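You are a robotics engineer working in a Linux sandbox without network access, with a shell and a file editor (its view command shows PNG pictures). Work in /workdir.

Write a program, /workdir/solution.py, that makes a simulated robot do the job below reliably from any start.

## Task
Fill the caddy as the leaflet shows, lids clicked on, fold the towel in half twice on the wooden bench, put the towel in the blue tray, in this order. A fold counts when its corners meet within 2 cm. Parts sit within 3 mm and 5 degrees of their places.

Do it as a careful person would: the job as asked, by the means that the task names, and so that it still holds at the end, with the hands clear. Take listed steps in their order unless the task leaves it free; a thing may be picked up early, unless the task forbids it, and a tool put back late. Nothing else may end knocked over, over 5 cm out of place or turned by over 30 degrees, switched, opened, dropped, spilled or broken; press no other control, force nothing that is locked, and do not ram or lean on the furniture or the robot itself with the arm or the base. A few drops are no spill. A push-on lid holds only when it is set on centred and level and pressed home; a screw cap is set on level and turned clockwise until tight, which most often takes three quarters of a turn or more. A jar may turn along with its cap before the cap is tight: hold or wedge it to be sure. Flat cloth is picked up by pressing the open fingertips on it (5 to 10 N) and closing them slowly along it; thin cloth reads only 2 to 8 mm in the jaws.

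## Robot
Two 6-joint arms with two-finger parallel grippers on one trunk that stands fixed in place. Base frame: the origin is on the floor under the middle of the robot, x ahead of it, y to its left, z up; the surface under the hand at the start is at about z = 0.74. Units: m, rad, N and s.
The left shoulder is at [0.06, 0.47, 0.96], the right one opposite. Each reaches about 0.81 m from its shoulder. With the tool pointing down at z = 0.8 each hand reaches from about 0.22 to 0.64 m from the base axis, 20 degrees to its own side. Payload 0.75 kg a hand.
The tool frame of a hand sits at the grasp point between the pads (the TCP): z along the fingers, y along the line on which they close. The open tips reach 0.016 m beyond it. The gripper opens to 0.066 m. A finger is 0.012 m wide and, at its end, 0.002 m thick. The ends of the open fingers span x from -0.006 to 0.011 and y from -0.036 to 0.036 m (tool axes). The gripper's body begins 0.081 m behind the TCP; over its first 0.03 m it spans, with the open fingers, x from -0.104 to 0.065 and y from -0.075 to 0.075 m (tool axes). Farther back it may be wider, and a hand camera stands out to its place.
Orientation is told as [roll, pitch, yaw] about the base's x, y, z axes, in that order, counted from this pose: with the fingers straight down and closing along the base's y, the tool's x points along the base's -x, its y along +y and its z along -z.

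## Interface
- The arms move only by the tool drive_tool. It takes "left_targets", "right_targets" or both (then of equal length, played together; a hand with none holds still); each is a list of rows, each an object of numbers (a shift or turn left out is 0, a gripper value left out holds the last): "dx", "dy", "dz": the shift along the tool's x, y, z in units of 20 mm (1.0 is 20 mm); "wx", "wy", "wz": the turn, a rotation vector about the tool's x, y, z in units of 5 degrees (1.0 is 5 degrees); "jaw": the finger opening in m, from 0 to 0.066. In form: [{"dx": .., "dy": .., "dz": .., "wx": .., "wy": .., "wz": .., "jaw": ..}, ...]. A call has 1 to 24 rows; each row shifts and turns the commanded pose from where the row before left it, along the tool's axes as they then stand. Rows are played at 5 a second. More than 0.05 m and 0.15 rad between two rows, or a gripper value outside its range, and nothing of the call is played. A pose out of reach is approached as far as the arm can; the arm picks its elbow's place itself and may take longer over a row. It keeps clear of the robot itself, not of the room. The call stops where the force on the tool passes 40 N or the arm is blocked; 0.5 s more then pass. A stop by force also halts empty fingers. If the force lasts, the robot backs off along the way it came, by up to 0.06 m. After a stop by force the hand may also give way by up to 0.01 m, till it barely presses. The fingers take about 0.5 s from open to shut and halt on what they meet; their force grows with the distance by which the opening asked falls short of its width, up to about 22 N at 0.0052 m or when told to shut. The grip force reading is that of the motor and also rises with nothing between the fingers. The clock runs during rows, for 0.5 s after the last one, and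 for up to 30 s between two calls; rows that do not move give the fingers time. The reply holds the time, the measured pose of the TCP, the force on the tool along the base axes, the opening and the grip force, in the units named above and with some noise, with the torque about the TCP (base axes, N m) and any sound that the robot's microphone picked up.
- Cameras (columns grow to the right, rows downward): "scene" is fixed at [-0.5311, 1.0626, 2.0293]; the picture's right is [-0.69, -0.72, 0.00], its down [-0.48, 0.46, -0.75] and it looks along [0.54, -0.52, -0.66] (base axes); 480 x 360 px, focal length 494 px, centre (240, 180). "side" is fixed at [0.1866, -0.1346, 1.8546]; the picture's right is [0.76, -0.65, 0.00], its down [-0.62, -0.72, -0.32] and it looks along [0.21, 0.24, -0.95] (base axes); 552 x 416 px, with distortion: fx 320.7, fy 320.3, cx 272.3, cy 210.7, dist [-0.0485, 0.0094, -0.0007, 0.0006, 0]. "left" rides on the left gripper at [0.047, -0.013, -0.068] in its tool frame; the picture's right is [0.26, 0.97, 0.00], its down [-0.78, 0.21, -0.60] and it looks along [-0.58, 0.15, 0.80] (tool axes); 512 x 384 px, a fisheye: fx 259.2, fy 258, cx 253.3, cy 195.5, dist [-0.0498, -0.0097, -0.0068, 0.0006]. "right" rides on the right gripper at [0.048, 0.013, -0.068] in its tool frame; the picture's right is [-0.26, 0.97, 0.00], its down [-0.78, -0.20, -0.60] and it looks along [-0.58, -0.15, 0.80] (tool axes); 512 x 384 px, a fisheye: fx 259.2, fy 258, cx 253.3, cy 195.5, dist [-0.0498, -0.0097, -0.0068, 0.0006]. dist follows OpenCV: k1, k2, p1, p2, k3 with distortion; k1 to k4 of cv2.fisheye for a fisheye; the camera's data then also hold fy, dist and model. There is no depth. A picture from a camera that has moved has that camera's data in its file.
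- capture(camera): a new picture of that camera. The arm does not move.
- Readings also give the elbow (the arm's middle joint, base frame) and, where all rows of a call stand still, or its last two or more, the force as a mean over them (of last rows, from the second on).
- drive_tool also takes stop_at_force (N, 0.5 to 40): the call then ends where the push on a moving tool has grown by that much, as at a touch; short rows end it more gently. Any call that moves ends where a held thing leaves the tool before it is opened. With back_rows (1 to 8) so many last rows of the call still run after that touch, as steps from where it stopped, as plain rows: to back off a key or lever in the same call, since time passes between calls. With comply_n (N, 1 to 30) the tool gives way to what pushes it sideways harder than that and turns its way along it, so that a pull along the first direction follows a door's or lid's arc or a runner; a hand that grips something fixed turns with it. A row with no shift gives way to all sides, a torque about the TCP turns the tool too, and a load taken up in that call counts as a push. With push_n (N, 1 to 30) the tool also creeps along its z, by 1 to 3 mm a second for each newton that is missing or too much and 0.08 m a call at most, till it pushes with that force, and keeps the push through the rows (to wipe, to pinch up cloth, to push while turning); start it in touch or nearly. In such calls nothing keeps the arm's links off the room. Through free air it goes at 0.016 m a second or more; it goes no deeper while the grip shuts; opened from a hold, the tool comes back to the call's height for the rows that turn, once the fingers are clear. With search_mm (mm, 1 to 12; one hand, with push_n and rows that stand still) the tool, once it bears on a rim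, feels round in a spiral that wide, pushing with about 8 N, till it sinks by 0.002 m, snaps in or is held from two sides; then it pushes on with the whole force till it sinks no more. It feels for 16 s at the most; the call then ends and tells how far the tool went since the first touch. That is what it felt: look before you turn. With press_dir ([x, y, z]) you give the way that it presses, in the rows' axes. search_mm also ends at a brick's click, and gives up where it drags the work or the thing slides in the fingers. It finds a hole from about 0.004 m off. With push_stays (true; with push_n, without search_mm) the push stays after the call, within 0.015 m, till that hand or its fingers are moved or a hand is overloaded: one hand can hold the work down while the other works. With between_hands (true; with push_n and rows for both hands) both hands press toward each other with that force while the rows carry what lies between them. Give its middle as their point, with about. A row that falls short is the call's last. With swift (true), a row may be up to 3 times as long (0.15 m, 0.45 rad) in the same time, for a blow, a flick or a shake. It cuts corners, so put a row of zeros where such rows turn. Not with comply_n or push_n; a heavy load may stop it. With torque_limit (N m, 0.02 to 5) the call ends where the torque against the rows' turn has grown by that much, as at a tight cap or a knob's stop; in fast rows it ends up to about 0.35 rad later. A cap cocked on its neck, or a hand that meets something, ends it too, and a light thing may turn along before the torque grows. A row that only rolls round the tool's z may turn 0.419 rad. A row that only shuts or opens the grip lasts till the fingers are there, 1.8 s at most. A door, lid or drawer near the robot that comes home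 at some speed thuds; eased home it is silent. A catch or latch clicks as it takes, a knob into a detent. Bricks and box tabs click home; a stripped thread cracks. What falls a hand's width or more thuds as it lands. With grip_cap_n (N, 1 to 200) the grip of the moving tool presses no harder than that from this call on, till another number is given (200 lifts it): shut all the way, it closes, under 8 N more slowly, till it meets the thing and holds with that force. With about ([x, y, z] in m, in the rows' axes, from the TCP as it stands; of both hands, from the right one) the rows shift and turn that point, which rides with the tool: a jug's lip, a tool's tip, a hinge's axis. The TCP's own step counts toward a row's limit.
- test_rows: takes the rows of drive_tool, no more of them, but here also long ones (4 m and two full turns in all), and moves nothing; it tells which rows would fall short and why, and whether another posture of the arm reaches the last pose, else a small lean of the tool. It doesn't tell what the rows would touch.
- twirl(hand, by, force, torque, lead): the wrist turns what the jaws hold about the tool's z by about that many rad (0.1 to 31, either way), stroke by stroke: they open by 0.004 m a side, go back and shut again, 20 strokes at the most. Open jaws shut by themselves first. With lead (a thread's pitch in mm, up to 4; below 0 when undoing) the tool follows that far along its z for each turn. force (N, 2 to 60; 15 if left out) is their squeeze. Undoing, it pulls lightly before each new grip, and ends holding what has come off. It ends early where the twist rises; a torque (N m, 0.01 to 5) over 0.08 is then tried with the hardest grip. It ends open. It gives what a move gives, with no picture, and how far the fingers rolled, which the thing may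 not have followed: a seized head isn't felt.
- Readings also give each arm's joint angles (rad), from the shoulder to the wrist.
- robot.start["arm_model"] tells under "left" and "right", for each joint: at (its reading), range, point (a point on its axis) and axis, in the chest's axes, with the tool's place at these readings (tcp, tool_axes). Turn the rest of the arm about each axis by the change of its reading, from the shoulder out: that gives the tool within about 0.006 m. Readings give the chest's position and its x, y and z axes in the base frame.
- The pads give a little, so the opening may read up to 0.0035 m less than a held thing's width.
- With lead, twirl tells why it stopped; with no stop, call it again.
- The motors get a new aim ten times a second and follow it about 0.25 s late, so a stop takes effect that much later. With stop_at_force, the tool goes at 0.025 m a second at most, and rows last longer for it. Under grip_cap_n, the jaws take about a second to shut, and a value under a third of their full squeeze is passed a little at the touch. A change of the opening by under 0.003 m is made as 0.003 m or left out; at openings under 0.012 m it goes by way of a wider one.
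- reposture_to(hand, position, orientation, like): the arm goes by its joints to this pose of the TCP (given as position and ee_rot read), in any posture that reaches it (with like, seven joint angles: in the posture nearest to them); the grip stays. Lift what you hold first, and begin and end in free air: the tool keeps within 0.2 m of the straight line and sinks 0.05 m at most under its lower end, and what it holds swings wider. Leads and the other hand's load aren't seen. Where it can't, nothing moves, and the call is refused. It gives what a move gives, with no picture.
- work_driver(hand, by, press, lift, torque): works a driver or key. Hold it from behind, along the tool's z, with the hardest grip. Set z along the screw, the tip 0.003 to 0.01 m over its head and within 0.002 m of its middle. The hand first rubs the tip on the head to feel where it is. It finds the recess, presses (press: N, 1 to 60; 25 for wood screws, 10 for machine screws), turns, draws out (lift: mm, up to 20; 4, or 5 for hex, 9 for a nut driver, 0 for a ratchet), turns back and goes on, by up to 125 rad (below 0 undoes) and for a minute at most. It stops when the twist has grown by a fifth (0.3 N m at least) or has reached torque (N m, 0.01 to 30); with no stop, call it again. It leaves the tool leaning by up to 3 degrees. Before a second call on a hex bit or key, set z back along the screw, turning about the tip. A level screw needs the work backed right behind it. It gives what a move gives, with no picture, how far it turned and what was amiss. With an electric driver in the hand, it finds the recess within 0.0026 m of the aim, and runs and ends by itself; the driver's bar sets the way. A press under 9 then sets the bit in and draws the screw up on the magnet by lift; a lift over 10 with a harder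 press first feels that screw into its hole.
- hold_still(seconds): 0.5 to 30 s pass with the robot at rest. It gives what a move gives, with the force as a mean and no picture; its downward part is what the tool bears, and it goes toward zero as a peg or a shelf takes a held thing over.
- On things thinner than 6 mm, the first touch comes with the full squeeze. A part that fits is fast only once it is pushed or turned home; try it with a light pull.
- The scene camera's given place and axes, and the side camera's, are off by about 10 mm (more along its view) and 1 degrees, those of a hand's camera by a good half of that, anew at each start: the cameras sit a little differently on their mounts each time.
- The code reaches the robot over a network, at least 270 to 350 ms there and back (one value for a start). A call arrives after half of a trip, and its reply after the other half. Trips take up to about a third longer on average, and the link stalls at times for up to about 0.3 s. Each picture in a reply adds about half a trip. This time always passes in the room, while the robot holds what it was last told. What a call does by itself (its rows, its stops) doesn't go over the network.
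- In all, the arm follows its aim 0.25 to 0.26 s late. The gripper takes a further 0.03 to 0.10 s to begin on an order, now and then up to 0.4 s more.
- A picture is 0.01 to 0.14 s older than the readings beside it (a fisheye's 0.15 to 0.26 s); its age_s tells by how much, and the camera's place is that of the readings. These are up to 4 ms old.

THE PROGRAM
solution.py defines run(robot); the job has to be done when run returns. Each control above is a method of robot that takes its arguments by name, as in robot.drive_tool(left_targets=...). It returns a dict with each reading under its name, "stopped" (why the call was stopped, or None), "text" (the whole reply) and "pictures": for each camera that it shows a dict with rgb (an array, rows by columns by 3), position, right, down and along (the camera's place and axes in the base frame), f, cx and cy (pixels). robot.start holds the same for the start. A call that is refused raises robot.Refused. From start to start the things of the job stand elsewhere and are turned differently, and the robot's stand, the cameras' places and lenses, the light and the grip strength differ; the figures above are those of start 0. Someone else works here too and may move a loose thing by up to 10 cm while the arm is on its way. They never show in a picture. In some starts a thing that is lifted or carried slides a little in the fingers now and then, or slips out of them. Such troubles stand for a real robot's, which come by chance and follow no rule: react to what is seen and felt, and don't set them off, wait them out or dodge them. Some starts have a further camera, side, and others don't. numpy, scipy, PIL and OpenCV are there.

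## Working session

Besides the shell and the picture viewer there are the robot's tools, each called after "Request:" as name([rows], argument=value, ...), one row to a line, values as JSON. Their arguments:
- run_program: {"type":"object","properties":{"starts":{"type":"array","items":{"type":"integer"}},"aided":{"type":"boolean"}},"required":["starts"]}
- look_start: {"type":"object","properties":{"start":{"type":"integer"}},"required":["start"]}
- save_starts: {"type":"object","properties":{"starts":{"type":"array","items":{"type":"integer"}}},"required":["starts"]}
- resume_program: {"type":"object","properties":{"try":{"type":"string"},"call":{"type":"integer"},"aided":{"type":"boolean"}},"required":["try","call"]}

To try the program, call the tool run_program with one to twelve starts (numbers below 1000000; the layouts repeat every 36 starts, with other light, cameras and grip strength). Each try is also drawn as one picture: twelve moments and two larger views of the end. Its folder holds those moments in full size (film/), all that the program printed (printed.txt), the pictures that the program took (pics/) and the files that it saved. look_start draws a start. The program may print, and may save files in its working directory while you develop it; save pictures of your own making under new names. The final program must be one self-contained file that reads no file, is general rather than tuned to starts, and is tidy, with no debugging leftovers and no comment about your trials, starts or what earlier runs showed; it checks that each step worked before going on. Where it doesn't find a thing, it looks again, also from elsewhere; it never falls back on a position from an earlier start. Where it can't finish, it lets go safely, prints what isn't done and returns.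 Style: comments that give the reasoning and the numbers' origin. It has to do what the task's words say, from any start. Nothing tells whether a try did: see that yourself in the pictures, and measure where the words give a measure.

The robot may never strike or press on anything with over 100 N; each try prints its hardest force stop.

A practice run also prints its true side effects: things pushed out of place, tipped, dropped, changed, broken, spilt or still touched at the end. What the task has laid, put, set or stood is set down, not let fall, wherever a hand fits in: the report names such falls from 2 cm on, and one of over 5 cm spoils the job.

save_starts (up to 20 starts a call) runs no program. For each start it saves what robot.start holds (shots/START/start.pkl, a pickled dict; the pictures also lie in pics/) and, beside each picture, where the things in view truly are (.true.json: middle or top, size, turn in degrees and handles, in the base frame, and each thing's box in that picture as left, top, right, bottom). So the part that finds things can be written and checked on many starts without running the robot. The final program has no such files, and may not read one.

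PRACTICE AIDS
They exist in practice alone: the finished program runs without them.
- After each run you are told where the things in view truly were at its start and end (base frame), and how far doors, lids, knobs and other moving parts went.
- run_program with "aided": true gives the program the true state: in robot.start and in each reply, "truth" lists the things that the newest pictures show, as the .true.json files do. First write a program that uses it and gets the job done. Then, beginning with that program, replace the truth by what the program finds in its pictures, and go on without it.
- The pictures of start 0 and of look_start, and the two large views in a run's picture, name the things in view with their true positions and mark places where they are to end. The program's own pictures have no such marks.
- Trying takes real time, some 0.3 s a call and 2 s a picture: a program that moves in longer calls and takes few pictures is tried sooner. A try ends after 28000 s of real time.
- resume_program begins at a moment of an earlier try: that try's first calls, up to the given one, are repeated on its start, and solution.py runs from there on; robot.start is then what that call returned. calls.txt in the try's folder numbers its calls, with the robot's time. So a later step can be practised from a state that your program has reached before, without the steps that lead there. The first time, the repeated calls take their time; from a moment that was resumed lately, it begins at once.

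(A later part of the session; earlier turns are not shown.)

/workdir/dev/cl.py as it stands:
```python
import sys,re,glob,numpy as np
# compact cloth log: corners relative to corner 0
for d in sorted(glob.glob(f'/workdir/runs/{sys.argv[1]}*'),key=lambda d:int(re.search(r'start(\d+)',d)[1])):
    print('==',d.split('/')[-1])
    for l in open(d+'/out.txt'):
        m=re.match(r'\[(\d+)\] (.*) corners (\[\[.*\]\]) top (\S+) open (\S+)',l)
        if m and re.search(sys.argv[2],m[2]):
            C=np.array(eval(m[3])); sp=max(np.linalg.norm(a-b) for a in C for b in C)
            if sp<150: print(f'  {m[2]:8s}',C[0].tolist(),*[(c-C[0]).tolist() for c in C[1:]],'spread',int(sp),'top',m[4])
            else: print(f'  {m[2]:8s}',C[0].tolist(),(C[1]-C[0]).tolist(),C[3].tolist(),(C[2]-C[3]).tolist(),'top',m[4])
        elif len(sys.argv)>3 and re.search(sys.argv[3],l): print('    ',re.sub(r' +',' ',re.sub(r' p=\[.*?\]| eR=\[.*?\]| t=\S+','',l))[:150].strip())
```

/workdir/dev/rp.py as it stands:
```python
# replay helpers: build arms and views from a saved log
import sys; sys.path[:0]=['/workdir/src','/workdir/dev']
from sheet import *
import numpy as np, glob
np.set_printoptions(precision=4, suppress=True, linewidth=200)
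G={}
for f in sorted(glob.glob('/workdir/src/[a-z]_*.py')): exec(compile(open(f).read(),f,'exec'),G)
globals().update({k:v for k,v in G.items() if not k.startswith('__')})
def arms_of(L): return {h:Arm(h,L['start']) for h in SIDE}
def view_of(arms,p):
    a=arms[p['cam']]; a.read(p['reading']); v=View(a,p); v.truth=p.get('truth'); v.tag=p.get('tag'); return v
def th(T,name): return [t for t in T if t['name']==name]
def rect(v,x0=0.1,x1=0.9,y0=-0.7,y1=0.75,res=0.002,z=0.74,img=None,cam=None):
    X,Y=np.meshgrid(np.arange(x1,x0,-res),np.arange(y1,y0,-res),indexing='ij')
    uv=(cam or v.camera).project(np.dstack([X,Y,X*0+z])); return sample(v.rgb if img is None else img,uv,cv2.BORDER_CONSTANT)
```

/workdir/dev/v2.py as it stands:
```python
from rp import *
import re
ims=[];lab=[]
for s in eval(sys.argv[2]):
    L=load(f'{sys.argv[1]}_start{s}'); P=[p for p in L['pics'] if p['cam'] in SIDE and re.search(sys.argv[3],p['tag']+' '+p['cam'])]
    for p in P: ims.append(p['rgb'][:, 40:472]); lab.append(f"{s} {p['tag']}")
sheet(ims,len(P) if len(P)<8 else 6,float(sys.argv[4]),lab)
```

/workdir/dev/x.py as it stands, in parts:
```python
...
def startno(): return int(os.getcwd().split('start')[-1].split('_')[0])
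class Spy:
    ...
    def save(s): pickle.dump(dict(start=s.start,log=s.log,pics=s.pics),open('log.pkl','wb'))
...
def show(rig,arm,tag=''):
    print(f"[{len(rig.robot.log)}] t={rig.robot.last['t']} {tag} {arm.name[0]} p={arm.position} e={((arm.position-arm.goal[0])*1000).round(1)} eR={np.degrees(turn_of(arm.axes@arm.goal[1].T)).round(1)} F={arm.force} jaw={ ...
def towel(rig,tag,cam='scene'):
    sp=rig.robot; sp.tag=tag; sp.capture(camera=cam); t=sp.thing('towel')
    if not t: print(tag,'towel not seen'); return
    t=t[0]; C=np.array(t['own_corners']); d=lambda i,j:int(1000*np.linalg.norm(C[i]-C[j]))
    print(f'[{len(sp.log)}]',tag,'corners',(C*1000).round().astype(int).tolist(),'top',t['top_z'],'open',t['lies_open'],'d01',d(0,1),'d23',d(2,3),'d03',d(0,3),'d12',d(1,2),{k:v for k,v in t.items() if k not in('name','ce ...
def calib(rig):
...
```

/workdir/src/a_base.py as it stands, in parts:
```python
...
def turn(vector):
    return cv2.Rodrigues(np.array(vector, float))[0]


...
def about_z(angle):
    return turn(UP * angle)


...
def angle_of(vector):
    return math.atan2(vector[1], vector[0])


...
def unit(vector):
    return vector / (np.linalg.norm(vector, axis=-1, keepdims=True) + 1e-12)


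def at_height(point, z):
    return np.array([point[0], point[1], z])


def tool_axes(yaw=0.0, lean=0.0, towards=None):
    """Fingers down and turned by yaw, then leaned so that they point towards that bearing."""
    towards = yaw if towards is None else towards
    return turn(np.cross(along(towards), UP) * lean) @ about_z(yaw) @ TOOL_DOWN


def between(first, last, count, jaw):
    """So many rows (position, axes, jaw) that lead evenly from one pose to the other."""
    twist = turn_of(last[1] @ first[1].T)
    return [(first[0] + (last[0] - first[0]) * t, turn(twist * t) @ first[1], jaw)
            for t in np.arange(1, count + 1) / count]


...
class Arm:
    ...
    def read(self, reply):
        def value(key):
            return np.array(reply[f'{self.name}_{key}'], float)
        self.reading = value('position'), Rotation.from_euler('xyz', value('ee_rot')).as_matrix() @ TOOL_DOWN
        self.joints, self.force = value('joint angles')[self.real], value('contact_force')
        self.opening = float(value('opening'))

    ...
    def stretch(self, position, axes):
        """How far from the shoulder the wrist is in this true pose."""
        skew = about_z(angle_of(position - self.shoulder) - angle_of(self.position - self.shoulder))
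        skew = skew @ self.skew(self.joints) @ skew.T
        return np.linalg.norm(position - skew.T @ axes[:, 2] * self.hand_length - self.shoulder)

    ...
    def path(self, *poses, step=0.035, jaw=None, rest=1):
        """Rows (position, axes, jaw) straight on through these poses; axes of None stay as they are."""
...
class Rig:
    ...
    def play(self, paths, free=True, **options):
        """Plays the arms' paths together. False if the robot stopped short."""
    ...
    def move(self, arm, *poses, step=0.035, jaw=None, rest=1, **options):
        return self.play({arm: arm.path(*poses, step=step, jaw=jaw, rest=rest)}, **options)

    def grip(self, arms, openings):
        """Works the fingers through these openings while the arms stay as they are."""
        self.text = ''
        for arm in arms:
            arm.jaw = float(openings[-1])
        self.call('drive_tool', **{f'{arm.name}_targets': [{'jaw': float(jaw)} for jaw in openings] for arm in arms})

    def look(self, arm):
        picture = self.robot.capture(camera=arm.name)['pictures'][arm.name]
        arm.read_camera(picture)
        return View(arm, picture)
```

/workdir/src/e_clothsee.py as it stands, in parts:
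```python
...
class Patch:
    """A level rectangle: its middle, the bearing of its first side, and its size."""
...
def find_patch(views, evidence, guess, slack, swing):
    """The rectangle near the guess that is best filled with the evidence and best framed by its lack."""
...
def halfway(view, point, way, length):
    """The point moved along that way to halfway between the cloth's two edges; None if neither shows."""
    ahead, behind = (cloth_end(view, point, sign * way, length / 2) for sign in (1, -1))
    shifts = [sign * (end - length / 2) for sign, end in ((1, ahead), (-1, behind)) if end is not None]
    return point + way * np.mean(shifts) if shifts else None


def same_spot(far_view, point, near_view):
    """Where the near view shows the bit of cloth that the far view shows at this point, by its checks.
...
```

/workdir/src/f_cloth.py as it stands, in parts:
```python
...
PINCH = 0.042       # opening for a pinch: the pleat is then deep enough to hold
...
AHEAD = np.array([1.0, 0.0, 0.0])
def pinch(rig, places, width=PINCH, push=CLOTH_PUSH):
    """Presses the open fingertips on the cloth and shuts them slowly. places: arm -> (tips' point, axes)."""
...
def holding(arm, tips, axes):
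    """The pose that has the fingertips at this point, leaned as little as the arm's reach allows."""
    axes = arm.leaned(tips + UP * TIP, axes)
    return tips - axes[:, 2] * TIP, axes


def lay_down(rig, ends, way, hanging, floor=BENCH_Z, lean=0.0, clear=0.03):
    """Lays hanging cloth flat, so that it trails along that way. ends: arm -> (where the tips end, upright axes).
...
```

Request:
run_program(starts=[0,43,91,130], aided=true)

```text
start 0: the program ran to its end; ended at 168 s after 77 calls; force stops 0; side effects: none; picture: runs/013_start0/film.png
truly, at the start (base frame, m): topping caddy middle [0.378, 0.372, 0.755], turned -93.0 degrees; syrup bottle middle [0.579, 0.334, 0.799], turned -173.0 degrees; oil bottle middle [0.547, 0.628, 0.799], turned -78.0 degrees; sugar shaker middle [0.42, 0.554, 0.772], turned -99.0 degrees; cocoa shaker middle [0.645, 0.557, 0.772], turned 7.0 degrees; bottle lid middle [0.398, 0.484, 0.757], turned -155.0 degrees; bottle lid middle [0.356, 0.554, 0.757], turned 43.0 degrees; shaker lid middle [0.754, 0.345, 0.747], turned -170.0 degrees; shaker lid middle [0.609, 0.406, 0.747], turned -11.0 degrees; towel middle [0.452, 0.054, 0.741], its own corners [[0.286, -0.179, 0.741], [0.604, -0.183, 0.741], [0.611, 0.279, 0.741], [0.294, 0.282, 0.743]], 100% lying open; wooden bench top [0.56, 0.05, 0.74], turned -90.0 degrees; blue tray top [0.415, -0.315, 0.745], turned -90.0 degrees; blue tray middle [0.415, -0.315, 0.755], turned -90.0 degrees
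truly, at the end (base frame, m): topping caddy middle [0.378, 0.372, 0.755], turned -93.0 degrees; syrup bottle middle [0.579, 0.334, 0.799], turned -173.0 degrees; oil bottle middle [0.547, 0.628, 0.799], turned -78.0 degrees; sugar shaker middle [0.42, 0.554, 0.772], turned -99.0 degrees; cocoa shaker middle [0.645, 0.557, 0.772], turned 7.0 degrees; bottle lid middle [0.398, 0.484, 0.757], turned -155.0 degrees; bottle lid middle [0.356, 0.554, 0.757], turned 43.0 degrees; shaker lid middle [0.754, 0.345, 0.747], turned -170.0 degrees; shaker lid middle [0.609, 0.406, 0.747], turned -11.0 degrees; towel middle [0.388, -0.335, 0.758], its own corners [[0.516, -0.249, 0.747], [0.505, -0.236, 0.746], [0.463, -0.288, 0.746], [0.48, -0.325, 0.746]], 28% lying open; wooden bench top [0.56, 0.05, 0.74], turned -90.0 degrees; blue tray top [0.415, -0.315, 0.745], turned -90.0 degrees; blue tray middle [0.415, -0.315, 0.755], turned -90.0 degrees

start 43: the program ran to its end; ended at 177 s after 77 calls; force stops 0; side effects: none; picture: runs/013_start43/film.png
truly, at the start (base frame, m): topping caddy middle [0.368, 0.35, 0.755], turned -89.0 degrees; syrup bottle middle [0.695, 0.238, 0.799], turned 51.0 degrees; oil bottle middle [0.442, 0.468, 0.799], turned 106.0 degrees; sugar shaker middle [0.619, 0.446, 0.772], turned 172.0 degrees; cocoa shaker middle [0.533, 0.55, 0.772], turned -130.0 degrees; bottle lid middle [0.517, 0.301, 0.757], turned 62.0 degrees; bottle lid middle [0.556, 0.364, 0.757], turned 12.0 degrees; shaker lid middle [0.601, 0.284, 0.747], turned -30.0 degrees; shaker lid middle [0.609, 0.561, 0.747], turned 74.0 degrees; towel middle [0.532, -0.008, 0.741], its own corners [[0.365, -0.24, 0.741], [0.683, -0.245, 0.741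], [0.692, 0.216, 0.741], [0.375, 0.221, 0.743]], 100% lying open; wooden bench top [0.61, 0.0, 0.74], turned -90.0 degrees; blue tray top [0.465, -0.365, 0.745], turned -90.0 degrees
truly, at the end (base frame, m): topping caddy middle [0.368, 0.35, 0.755], turned -89.0 degrees; syrup bottle middle [0.695, 0.238, 0.799], turned 51.0 degrees; oil bottle middle [0.442, 0.468, 0.799], turned 106.0 degrees; sugar shaker middle [0.619, 0.446, 0.772], turned 172.0 degrees; cocoa shaker middle [0.533, 0.55, 0.772], turned -130.0 degrees; bottle lid middle [0.517, 0.301, 0.757], turned 62.0 degrees; bottle lid middle [0.556, 0.364, 0.757], turned 12.0 degrees; shaker lid middle [0.601, 0.284, 0.747], turned -30.0 degrees; shaker lid middle [0.609, 0.561, 0.747], turned 74.0 degrees; towel middle [0.432, -0.372, 0.754], its own corners [[0.546, -0.274, 0.746], [0.558, -0.318, 0.748], [0.526, -0.308, 0.746], [0.536, -0.32, 0.747]], 27% lying open; wooden bench top [0.61, 0.0, 0.74], turned -90.0 degrees; blue tray top [0.465, -0.365, 0.745], turned -90.0 degrees; blue tray middle [0.465, -0.365, 0.755], turned -90.0 degrees

start 91: the program ran to its end; ended at 164 s after 77 calls; force stops 0; side effects: none; picture: runs/013_start91/film.png
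truly, at the start (base frame, m): topping caddy middle [0.329, 0.375, 0.755], turned -96.0 degrees; syrup bottle middle [0.61, 0.355, 0.799], turned 179.0 degrees; oil bottle middle [0.757, 0.495, 0.799], turned -17.0 degrees; sugar shaker middle [0.678, 0.307, 0.772], turned 10.0 degrees; cocoa shaker middle [0.486, 0.393, 0.772], turned 5.0 degrees; bottle lid middle [0.662, 0.441, 0.757], turned 15.0 degrees; bottle lid middle [0.595, 0.447, 0.757], turned 157.0 degrees; shaker lid middle [0.3, 0.545, 0.747], turned 77.0 degrees; shaker lid middle [0.515, 0.494, 0.747], turned -96.0 degrees; towel middle [0.492, 0.062, 0.741], its own corners [[0.35, -0.186, 0.741], [0.666, -0.159, 0.741], [0.629, 0.301, 0.741], [0.313, 0.274, 0.743]], 100% lying open; wooden bench top [0.56, 0.05, 0.74], turned -90.0 degrees; blue tray top [0.415, -0.315, 0.745], turned -90.0 degrees; blue tray middle [0.415, -0.315, 0.755], turned -90.0 degrees; topping set leaflet middle [0.773, 0.016, 0.873], turned -84.0 degrees
truly, at the end (base frame, m): topping caddy middle [0.329, 0.375, 0.755], turned -96.0 degrees; syrup bottle middle [0.61, 0.355, 0.799], turned 179.0 degrees; oil bottle middle [0.757, 0.495, 0.799], turned -17.0 degrees; sugar shaker middle [0.678, 0.307, 0.772], turned 10.0 degrees; cocoa shaker middle [0.486, 0.393, 0.772], turned 5.0 degrees; bottle lid middle [0.662, 0.441, 0.757], turned 15.0 degrees; bottle lid middle [0.595, 0.447, 0.757], turned 157.0 degrees; shaker lid middle [0.3, 0.545, 0.747], turned 77.0 degrees; shaker lid middle [0.515, 0.494, 0.747], turned -96.0 degrees; towel middle [0.424, -0.336, 0.759], its own corners [[0.508, -0.31, 0.75], [0.508, -0.321, 0.757], [0.494, -0.245, 0.748], [0.478, -0.363, 0.746]], 27% lying open; wooden bench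 top [0.56, 0.05, 0.74], turned -90.0 degrees; blue tray top [0.415, -0.315, 0.745], turned -90.0 degrees; blue tray middle [0.415, -0.315, 0.755], turned -90.0 degrees

start 130: the program ran to its end; ended at 154 s after 77 calls; force stops 0; side effects: none; picture: runs/013_start130/film.png
truly, at the start (base frame, m): topping caddy middle [0.393, 0.335, 0.755], turned -90.0 degrees; syrup bottle middle [0.577, 0.313, 0.799], turned 71.0 degrees; oil bottle middle [0.533, 0.416, 0.799], turned -102.0 degrees; sugar shaker middle [0.674, 0.29, 0.772], turned -31.0 degrees; cocoa shaker middle [0.591, 0.566, 0.772], turned 3.0 degrees; bottle lid middle [0.664, 0.438, 0.757], turned 148.0 degrees; bottle lid middle [0.5, 0.282, 0.757], turned -155.0 degrees; shaker lid middle [0.436, 0.478, 0.747], turned -43.0 degrees; shaker lid middle [0.329, 0.489, 0.747], turned 170.0 degrees; towel middle [0.547, 0.004, 0.741], its own corners [[0.371, -0.221, 0.741], [0.688, -0.239, 0.741], [0.717, 0.22, 0.741], [0.401, 0.239, 0.743]], 100% lying open; wooden bench top [0.61, 0.0, 0.74], turned -90.0 degrees; blue tray top [0.465, -0.365, 0.745], turned -90.0 degrees; blue tray middle [0.465, -0.365, 0.755], turned -90.0 degrees
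truly, at the end (base frame, m): topping caddy middle [0.393, 0.335, 0.755], turned -90.0 degrees; syrup bottle middle [0.577, 0.313, 0.799], turned 71.0 degrees; oil bottle middle [0.533, 0.416, 0.799], turned -102.0 degrees; sugar shaker middle [0.674, 0.29, 0.772], turned -31.0 degrees; cocoa shaker middle [0.591, 0.566, 0.772], turned 3.0 degrees; bottle lid middle [0.664, 0.438, 0.757], turned 148.0 degrees; bottle lid middle [0.5, 0.282, 0.757], turned -155.0 degrees; shaker lid middle [0.436, 0.478, 0.747], turned -43.0 degrees; shaker lid middle [0.329, 0.489, 0.747], turned 170.0 degrees; towel middle [0.476, -0.369, 0.763], its own corners [[0.489, -0.356, 0.746], [0.544, -0.329, 0.75], [0.543, -0.329, 0.747], [0.477, -0.27, 0.752]], 21% lying open; wooden bench top [0.61, 0.0, 0.74], turned -90.0 degrees; blue tray top [0.465, -0.365, 0.745], turned -90.0 degrees; blue tray middle [0.465, -0.365, 0.755], turned -90.0 degrees
```

```bash
cd /workdir; python dev/cl.py 013 '.' 'shut|aim|strip|ends|folded|STOP|short' | cut -c1-170; python dev/v2.py 013 '(0,43,91,130)' 'fold 1 right|hanging|fold 2 right|tray' 0.75
```

```text
== 013_start0
  start    [286, -179, 741] [318, -4, 0] [294, 282, 743] [317, -3, -2] top 0.743
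     aim left 5 4 4 (np.float32(0.9123034), array([ 0, -1]))
     aim right 0 0 -1 (np.float32(0.9403673), array([-1, 2]))
     [21] shut l e=[0.1 0.9 0. ] F=[ 0.9 -1.1 6. ] jaw=0.0023
     [21] shut r e=[-2. -2.2 -0.2] F=[2.7 3.3 8. ] jaw=0.0023
  pinched  [307, -181, 741] [277, -1, 0] [314, 280, 743] [278, -2, -2] top 0.771
  ready    [495, -167, 772] [15, 16, -8] [495, 270, 769] [17, 9, 6] top 0.929
  laid     [439, -187, 741] [9, 7, 0] [447, 273, 741] [-1, 5, 1] top 0.771
  fold 1   [439, -188, 741] [9, 8, 0] [446, 273, 741] [-1, 5, 1] top 0.757
     strip [0.373 0.0505 0.744 ] 3.1805546814635168e-15 [[np.float64(0.07350000000000002), np.float64(0.08450000000000003)], [None, np.float64(0.0805000000
     ends [[np.float64(0.22850000000000004), None], [None, np.float64(0.22650000000000003)]]
     aim2 left 3 10 (np.float32(0.9224622), array([-5, 7]))
     aim2 right 8 9 (np.float32(0.92639846), array([-1, 1]))
     [41] shut r e=[-0.1 -0.3 0. ] F=[-2.1 -2.5 8.4] jaw=0.0038
  pinched  [439, -174, 741] [9, 8, 0] [446, 251, 741] [-1, 5, 1] top 0.778
  hanging  [435, -50, 779] [9, 2, 9] [-30, 21, 6] [-50, -8, 8] spread 59 top 1.024
  ready    [406, -239, 776] [10, 1, 9] [-29, 18, 7] [-50, -9, 8] spread 60 top 1.021
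  laid     [419, -187, 741] [9, 7, 0] [-35, 22, 0] [-48, 6, 1] spread 57 top 0.786
  fold 2   [419, -188, 741] [9, 7, 0] [-35, 23, 0] [-48, 6, 1] spread 57 top 0.78
     folded [ 0.3418 -0.0652 0.748 ] 3.0000000000000075 0.12150000000000004 0.11050000000000003 [np.float64(0.07750000000000003), np.float64(0.103500000000
     [62] shut r e=[ 0.2 -5. 0. ] F=[-0.3 -1.6 8.4] jaw=0.0068
  pinched  [422, -179, 741] [9, 13, 1] [-37, 17, 0] [-50, 1, 2] spread 60 top 0.801
  hanging  [388, -116, 794] [15, -9, 13] [-27, 9, 5] [-70, 13, 7] spread 88 top 1.046
  ready    [570, -270, 783] [18, 18, 15] [-16, -28, 7] [-23, -71, 10] spread 98 top 1.033
  laid     [512, -247, 747] [-11, 12, -1] [-51, -41, -1] [-34, -77, -1] spread 91 top 0.811
  in tray  [516, -249, 747] [-11, 13, -1] [-53, -39, -1] [-36, -76, -1] spread 92 top 0.812
== 013_start43
  start    [365, -240, 741] [318, -5, 0] [375, 221, 743] [317, -5, -2] top 0.743
     aim left 4 3 3 (np.float32(0.8189501), array([0, 0]))
     aim right 1 1 1 (np.float32(0.8415945), array([0, 0]))
     [21] shut l e=[0.7 1.7 0. ] F=[ 0.8 -2.2 14.6] jaw=0.0022
     [21] shut r e=[-0.9 -0.9 -0.1] F=[-1.1 0.3 8.7] jaw=0.0019
  pinched  [385, -242, 741] [282, -1, 0] [396, 219, 743] [277, -2, -2] top 0.77
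  ready    [507, -244, 773] [16, 15, -9] [518, 212, 762] [13, 5, 4] top 0.927
  laid     [442, -248, 742] [12, 5, -1] [457, 209, 741] [2, 9, 1] top 0.776
  fold 1   [441, -248, 742] [12, 6, -1] [457, 210, 741] [2, 8, 1] top 0.758
     strip [ 0.3815 -0.0142 0.744 ] -1.4999999999999973 [[np.float64(0.07950000000000003), np.float64(0.07850000000000003)], [None, np.float64(0.0785000000
     ends [[np.float64(0.22750000000000004), np.float64(0.23050000000000004)], [np.float64(0.23050000000000004), np.float64(0.22850000000000004)]]
     aim2 left -2 3 (np.float32(0.77083457), array([2, 5]))
     aim2 right 1 3 (np.float32(0.80968827), array([0, 2]))
     [41] shut r e=[-0.1 -1.6 0.2] F=[-0.6 1.3 8.8] jaw=0.0026
  pinched  [449, -229, 742] [12, 9, -1] [456, 193, 741] [1, 5, 1] top 0.793
  hanging  [446, -145, 783] [-14, -19, 6] [6, 37, 12] [17, 24, 17] spread 59 top 1.017
  ready    [441, -320, 783] [-22, -19, 5] [5, 36, 11] [19, 18, 17] spread 61 top 1.016
  laid     [488, -225, 741] [-114, -11, 6] [-43, 104, 0] [-39, 20, 0] spread 135 top 0.792
  fold 2   [487, -225, 741] [-115, -11, 7] [-42, 104, 0] [-38, 20, 0] spread 136 top 0.788
     folded [ 0.3924 -0.1241 0.748 ] 6.000000000000008 0.11650000000000003 0.10850000000000003 [np.float64(0.07350000000000002), np.float64(0.0775000000000
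     [62] shut r e=[ 1.4 -3.5 0. ] F=[-0.3 -0.6 9.1] jaw=0.0085
  pinched  [488, -216, 741] [-117, -8, 6] [-43, 101, 0] [-39, 17, 0] spread 131 top 0.79
  hanging  [473, -223, 817] [-35, 10, -3] [-9, 53, -1] [-17, 37, 0] spread 53 top 1.037
  ready    [663, -296, 806] [-9, -39, -2] [-54, -10, 0] [-34, -19, 0] spread 54 top 1.026
  laid     [545, -274, 746] [12, -43, 1] [-20, -34, 0] [-10, -46, 1] spread 47 top 0.804
  in tray  [546, -274, 746] [12, -44, 2] [-20, -34, 0] [-10, -46, 1] spread 47 top 0.784
== 013_start91
  start    [350, -186, 741] [316, 27, 0] [313, 274, 743] [316, 27, -2] top 0.743
     aim left -1 2 3 (np.float32(0.8370547), array([1, 0]))
     aim right -4 2 0 (np.float32(0.8531127), array([-2, 2]))
     [21] shut l e=[-1.3 1.1 0.2] F=[ 2.7 -1.5 7.4] jaw=0.0023
     [21] shut r e=[-3. -0.2 -0.1] F=[-1.1 0. 9.1] jaw=0.0022
  pinched  [369, -184, 741] [276, 25, 0] [331, 275, 743] [277, 25, -2] top 0.77
  ready    [493, -160, 756] [19, 9, -6] [495, 280, 769] [14, 8, 5] top 0.929
  laid     [438, -177, 741] [10, 7, 0] [447, 284, 741] [-3, 6, 1] top 0.779
  fold 1   [440, -177, 742] [10, 7, -1] [447, 284, 741] [-3, 6, 1] top 0.756
     strip [0.373 0.0597 0.744 ] 3.1805546814635168e-15 [[np.float64(0.08050000000000003), None], [np.float64(0.08750000000000004), np.float64(0.0755000000
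     ends [[np.float64(0.22750000000000004), None], [np.float64(0.22950000000000004), np.float64(0.22950000000000004)]]
     aim2 left 0 2 (np.float32(0.7407787), array([2, 2]))
     aim2 right 3 3 (np.float32(0.8156322), array([2, 0]))
     [41] shut r e=[ 0.1 -5.5 -0.3] F=[1.8 2.1 9.4] jaw=0.004
  pinched  [432, -167, 742] [12, 16, 0] [442, 271, 741] [9, -10, 2] top 0.78
  hanging  [378, -77, 741] [-37, 46, 37] [63, 14, 46] [-12, 112, 0] spread 131 top 1.006
  ready    [319, -178, 741] [0, -35, 45] [322, -151, 741] [87, -120, 51] top 1.012
  laid     [321, -175, 741] [8, 8, 19] [126, 51, 25] [-2, 44, 0] spread 138 top 0.795
  fold 2   [321, -175, 742] [6, 5, 16] [126, 49, 23] [-2, 44, -1] spread 137 top 0.796
     folded [ 0.3447 -0.0649 0.748 ] -8.999999999999996 0.11150000000000003 None [None, None]
     [62] shut r e=[-0.1 -1.5 0. ] F=[-6.7 -9.6 8.3] jaw=0.0023
  pinched  [312, -176, 741] [17, 13, 18] [317, -126, 741] [133, 16, 26] top 0.793
  hanging  [306, -135, 741] [12, 19, 61] [263, -100, 741] [138, -26, 56] top 1.023
  ready    [509, -320, 746] [42, -2, 41] [492, -365, 746] [94, 115, 40] top 1.009
  laid     [508, -310, 748] [-2, -11, 9] [-15, 65, 1] [-30, -53, -2] spread 118 top 0.791
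  in tray  [508, -310, 750] [0, -11, 7] [-14, 65, -2] [-30, -53, -4] spread 119 top 0.791
== 013_start130
  start    [371, -221, 741] [317, -18, 0] [401, 239, 743] [316, -19, -2] top 0.748
     aim left -2 4 4 (np.float32(0.86700684), array([ 0, -1]))
     aim right 0 -5 -6 (np.float32(0.8757722), array([-1, 1]))
     [21] shut l e=[-2.6 0. 0.2] F=[-9.1 6.2 7.7] jaw=0.0022
     [21] shut r e=[-1.2 0.2 -0.3] F=[-2.2 -1.4 6.8] jaw=0.0022
  pinched  [386, -223, 741] [278, -17, 0] [419, 238, 743] [280, -19, -2] top 0.769
  ready    [506, -232, 774] [15, 12, -8] [510, 221, 758] [10, 6, 5] top 0.928
  laid     [442, -241, 742] [13, 6, -1] [455, 219, 741] [3, 5, 1] top 0.776
  fold 1   [441, -240, 742] [13, 6, -1] [455, 220, 741] [2, 5, 1] top 0.757
     strip [ 0.3782 -0.0009 0.744 ] -1.4999999999999973 [[np.float64(0.07950000000000003), np.float64(0.07850000000000003)], [np.float64(0.0835000000000000
     ends [[np.float64(0.22950000000000004), np.float64(0.23150000000000004)], [np.float64(0.22950000000000004), np.float64(0.22750000000000004)]]
     aim2 left 4 11 (np.float32(0.7963852), array([-1, 7]))
     aim2 right 6 11 (np.float32(0.8212234), array([0, 5]))
     [41] shut r e=[ 1.2 -2.5 -0.1] F=[5. 5.6 8.3] jaw=0.0022
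  pinched  [440, -234, 742] [16, 13, -1] [451, 209, 741] [7, -6, 1] top 0.771
  hanging  [402, -170, 741] [46, 64, 43] [368, -19, 741] [42, -67, 40] top 1.016
  ready    [379, -191, 741] [61, -68, 49] [22, -60, 42] [-41, -1, 0] spread 131 top 1.015
  laid     [387, -179, 741] [41, -39, 0] [4, -30, 1] [-57, 0, 5] spread 105 top 0.791
  fold 2   [387, -179, 741] [42, -40, 0] [4, -30, 1] [-56, 0, 4] spread 105 top 0.79
     folded [ 0.3687 -0.1136 0.748 ] -2.9999999999999947 0.11050000000000003 0.13750000000000007 [np.float64(0.07550000000000003), np.float64(0.07250000000
     [62] shut r e=[ 0.1 -0.9 -0.1] F=[-0.8 -2.1 7.5] jaw=0.0022
  pinched  [386, -179, 741] [45, -28, 0] [5, -41, 2] [-56, 0, 4] spread 104 top 0.786
  hanging  [378, -171, 741] [45, 7, 71] [25, 31, 59] [-56, 22, 0] spread 124 top 1.028
  ready    [517, -352, 747] [109, 37, 47] [92, 25, 31] [6, 104, 9] spread 128 top 1.009
  laid     [489, -356, 746] [55, 27, 6] [54, 27, 3] [-12, 86, 6] spread 89 top 0.797
  in tray  [489, -356, 746] [55, 27, 4] [54, 27, 1] [-12, 86, 6] spread 89 top 0.796
```

View /workdir/view/s.png

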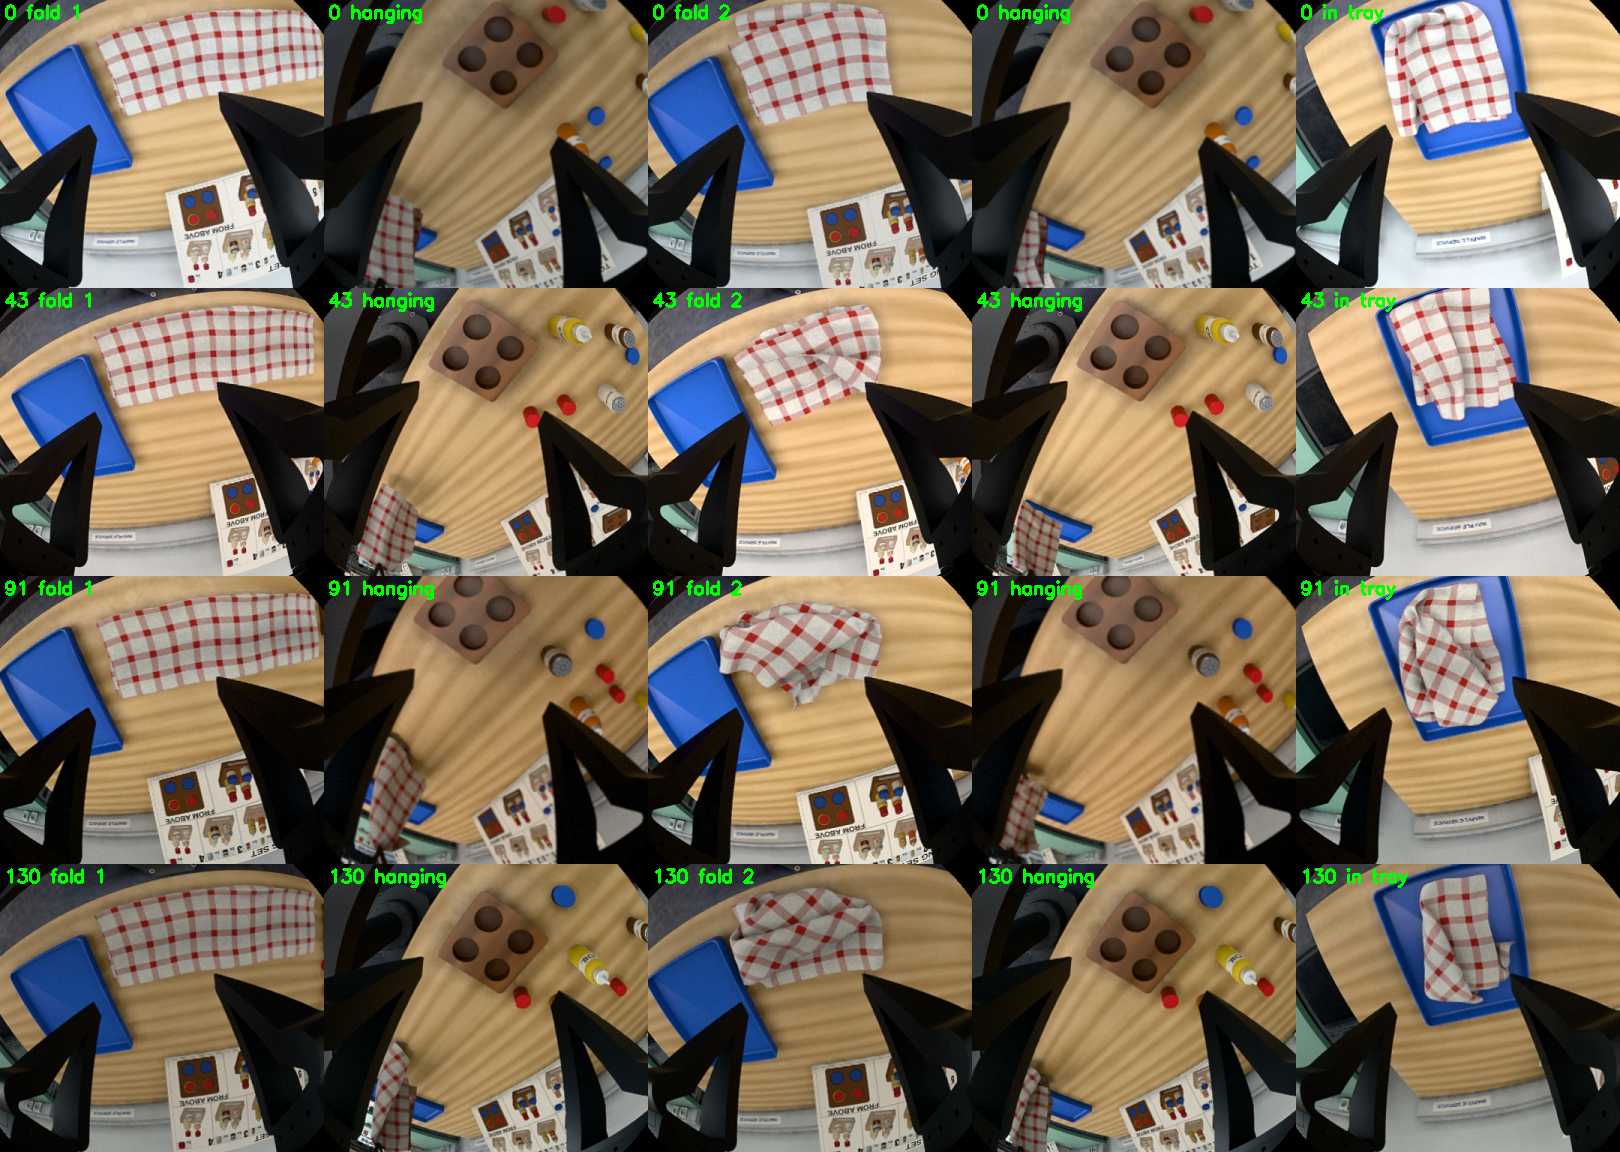

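```bash
cd /workdir; cat >> dev/x.py <<'E'
def fold1(rig,x=None,lean=25):
    sp=rig.robot; V=calib(rig); C=towel(rig,'start'); L,R=rig.arms; b=rig.bench
    T=find_patch(V,cloth_evidence,Patch(np.r_[b[0]-0.08,b[1],0.742],0,TOWEL),0.12,12*DEG)
    rig.tray=find_patch(V[1::2],tray_evidence,Patch(np.r_[b[0]-0.14,b[1]-0.365,TRAY_RIM],0,TRAY),0.12,12*DEG)
    f,u=T.ways
    P={a:(T.middle+u*a.side*(0.23-0.063),tool_axes(T.bearing-a.side*90*DEG)) for a in rig.arms}
    rig.play({a:a.path(holding(a,at_height(p+u*a.side*0.02,0.97),A),rest=2) for a,(p,A) in P.items()}); sp.tag='high'
    H={a:rig.look(a) for a in P}
    M={a:halfway(H[a],p,f,0.32) for a,(p,A) in P.items()}
    rig.play({a:a.path((at_height(M[a],0.83),A),jaw=PINCH,rest=2) for a,(p,A) in P.items()}); sp.tag='low'
    for a,(p,A) in P.items():
        q=same_spot(H[a],M[a],rig.look(a)); P[a]=(M[a] if q is None else q,A)
    pinch(rig,P)
    mid=(P[L][0]+P[R][0])/2; half=np.linalg.norm(P[L][0]-P[R][0])/2-0.002
    rig.play({a:a.path((at_height(p,0.92),A),step=0.015,rest=0) for a,(p,A) in P.items()})
    x=x or max(0.31,b[0]-0.34+0.05)
    lay_down(rig,{a:(np.array([x,mid[1]+a.side*half,0]),tool_axes(-a.side*90*DEG)) for a in P},AHEAD,0.14,lean=lean*DEG)
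    rig.play({a:a.path((at_height(a.goal[0],0.93),None),jaw=OPEN) for a in P})
    return towel(rig,'fold 1')
def snap(rig,tag,*arms):
    C=towel(rig,tag)
    for a in arms: rig.look(a)
    return C
E
cat > solution.py <<'E'
exec(open('/workdir/dev/x.py').read())
def run(robot):
    sp=Spy(robot); rig=Rig(sp); n=startno()//36; L,R=rig.arms
    try:
        C=fold1(rig); u=unit((C[3]+C[2]-C[0]-C[1])*[1,1,0]); f=np.cross(u,UP); rim=rig.tray.middle[1]+0.108
        if n<4:
            g,w,sweep=[(0.075,0.042,0),(0.075,0.055,1),(0.05,0.042,1),(0.05,0.055,0)][n]
            q=C[1]-f*g+u*(w/2+0.003); B=tool_axes(angle_of(f))
            rig.play({L:L.path((np.array([0.40,0.30,0.98]),tool_axes(-90*DEG,-10*DEG))),R:R.path((at_height(q,0.85),B),jaw=w)})
            pinch(rig,{R:(q,B)},w); snap(rig,'pinched',L)
            rig.move(R,(at_height(q-u*0.03,0.80),B),(at_height(q-u*0.06,0.96),B),step=0.012,rest=2); C=snap(rig,'up',L)
            e=(C[2]+C[3])/2-f*g-u*(w+0.0); print('target',e)
            rig.move(R,holding(R,at_height(e-u*0.12,0.90),B),holding(R,at_height(e-u*0.04,0.82),B),step=0.012,rest=2); snap(rig,'near',L)
            rig.move(R,holding(R,at_height(e,0.756),B),step=0.01,rest=2); snap(rig,'laid',L); show(rig,R,'laid')
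            rig.grip([R],[0.01,0.02,0.03,0.03]); snap(rig,'open',L)
            if sweep: rig.move(R,holding(R,at_height(e+u*0.06,0.756),B),step=0.008)
            rig.move(R,(R.goal[0]+UP*0.06,None),holding(R,at_height(e-u*0.12-f*0.04,0.92),B),jaw=0.03,rest=2); snap(rig,'fold 2',R)
        else:
            w=[0.055,0.062][n%2]; c=C.mean(0)+u*0.003
            pf,pn=c-f*0.027,c-f*0.127
            AL=tool_axes(angle_of(f)); AR=turn(np.cross(f,UP)*35*DEG)@tool_axes(angle_of(f)-np.pi)
            print('stretch',L.stretch(at_height(pf,0.8),AL),R.stretch(at_height(pn,0.8),AR))
            rig.move(L,(np.array([0.42,0.25,0.9]),AL),jaw=w)
            print(rig.move(R,(np.array([0.36,-0.15,0.9]),tool_axes(-90*DEG)),(np.array([0.36,-0.12,0.87]),tool_axes(-179*DEG)),(at_height(pn,0.81)-AR[:,2]*TIP,AR),jaw=w),rig.text[-300:]); show(rig,R,'near hand'); print(R.joints)
            print(rig.move(L,(at_height(pf+u*0.1,0.83),AL),(at_height(pf,0.82),AL),step=0.02),rig.text[-300:]); show(rig,L,'far hand'); snap(rig,'both',L,R)
            pinch(rig,{L:(pf,AL),R:(pn,AR)},w); snap(rig,'pinched',L,R)
            c=(pf+pn)/2; path={L:[],R:[]}; last={a:a.goal for a in path}
            for h,rot,ll,lr,cc in[(0.10,0,0,35,c),(0.17,30,8,32,c),(0.22,60,16,28,c*[0.95,0.5,1]),(0.26,90,22,22,np.array([0.33,0,0]))]:
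                d=about_z(rot*DEG)@f
                for a,s,l,y in((L,1,ll,0),(R,-1,lr,-np.pi)):
                    A=turn(np.cross(-s*d,UP)*l*DEG)@tool_axes(angle_of(d)+y); pose=(at_height(cc+s*d*0.049,0.74+h)-A[:,2]*TIP,A); print(a.name,a.stretch(*pose))
                    path[a]+=between(last[a],pose,8,0.0); last[a]=pose
            print(rig.play(path),rig.text[-300:]); rig.play({a:[(*a.goal,0.0)]*5 for a in path}); snap(rig,'hanging',L,R)
            lay_down(rig,{a:(np.array([0.53,a.side*0.049,0]),last[a][1]) for a in path},-AHEAD,0.20)
            rig.play({a:a.path((a.goal[0]+[-0.02,a.side*0.05,0.08],None),holding(a,np.array([0.36,a.side*0.16,0.95]),tool_axes(0)),jaw=OPEN) for a in path}); snap(rig,'fold 2',R)
    finally: sp.save()
E
sed -i "s/^    for arm in places: show(rig,arm,'above')\n//" src/f_cloth.py
```

```text
(no output)
```

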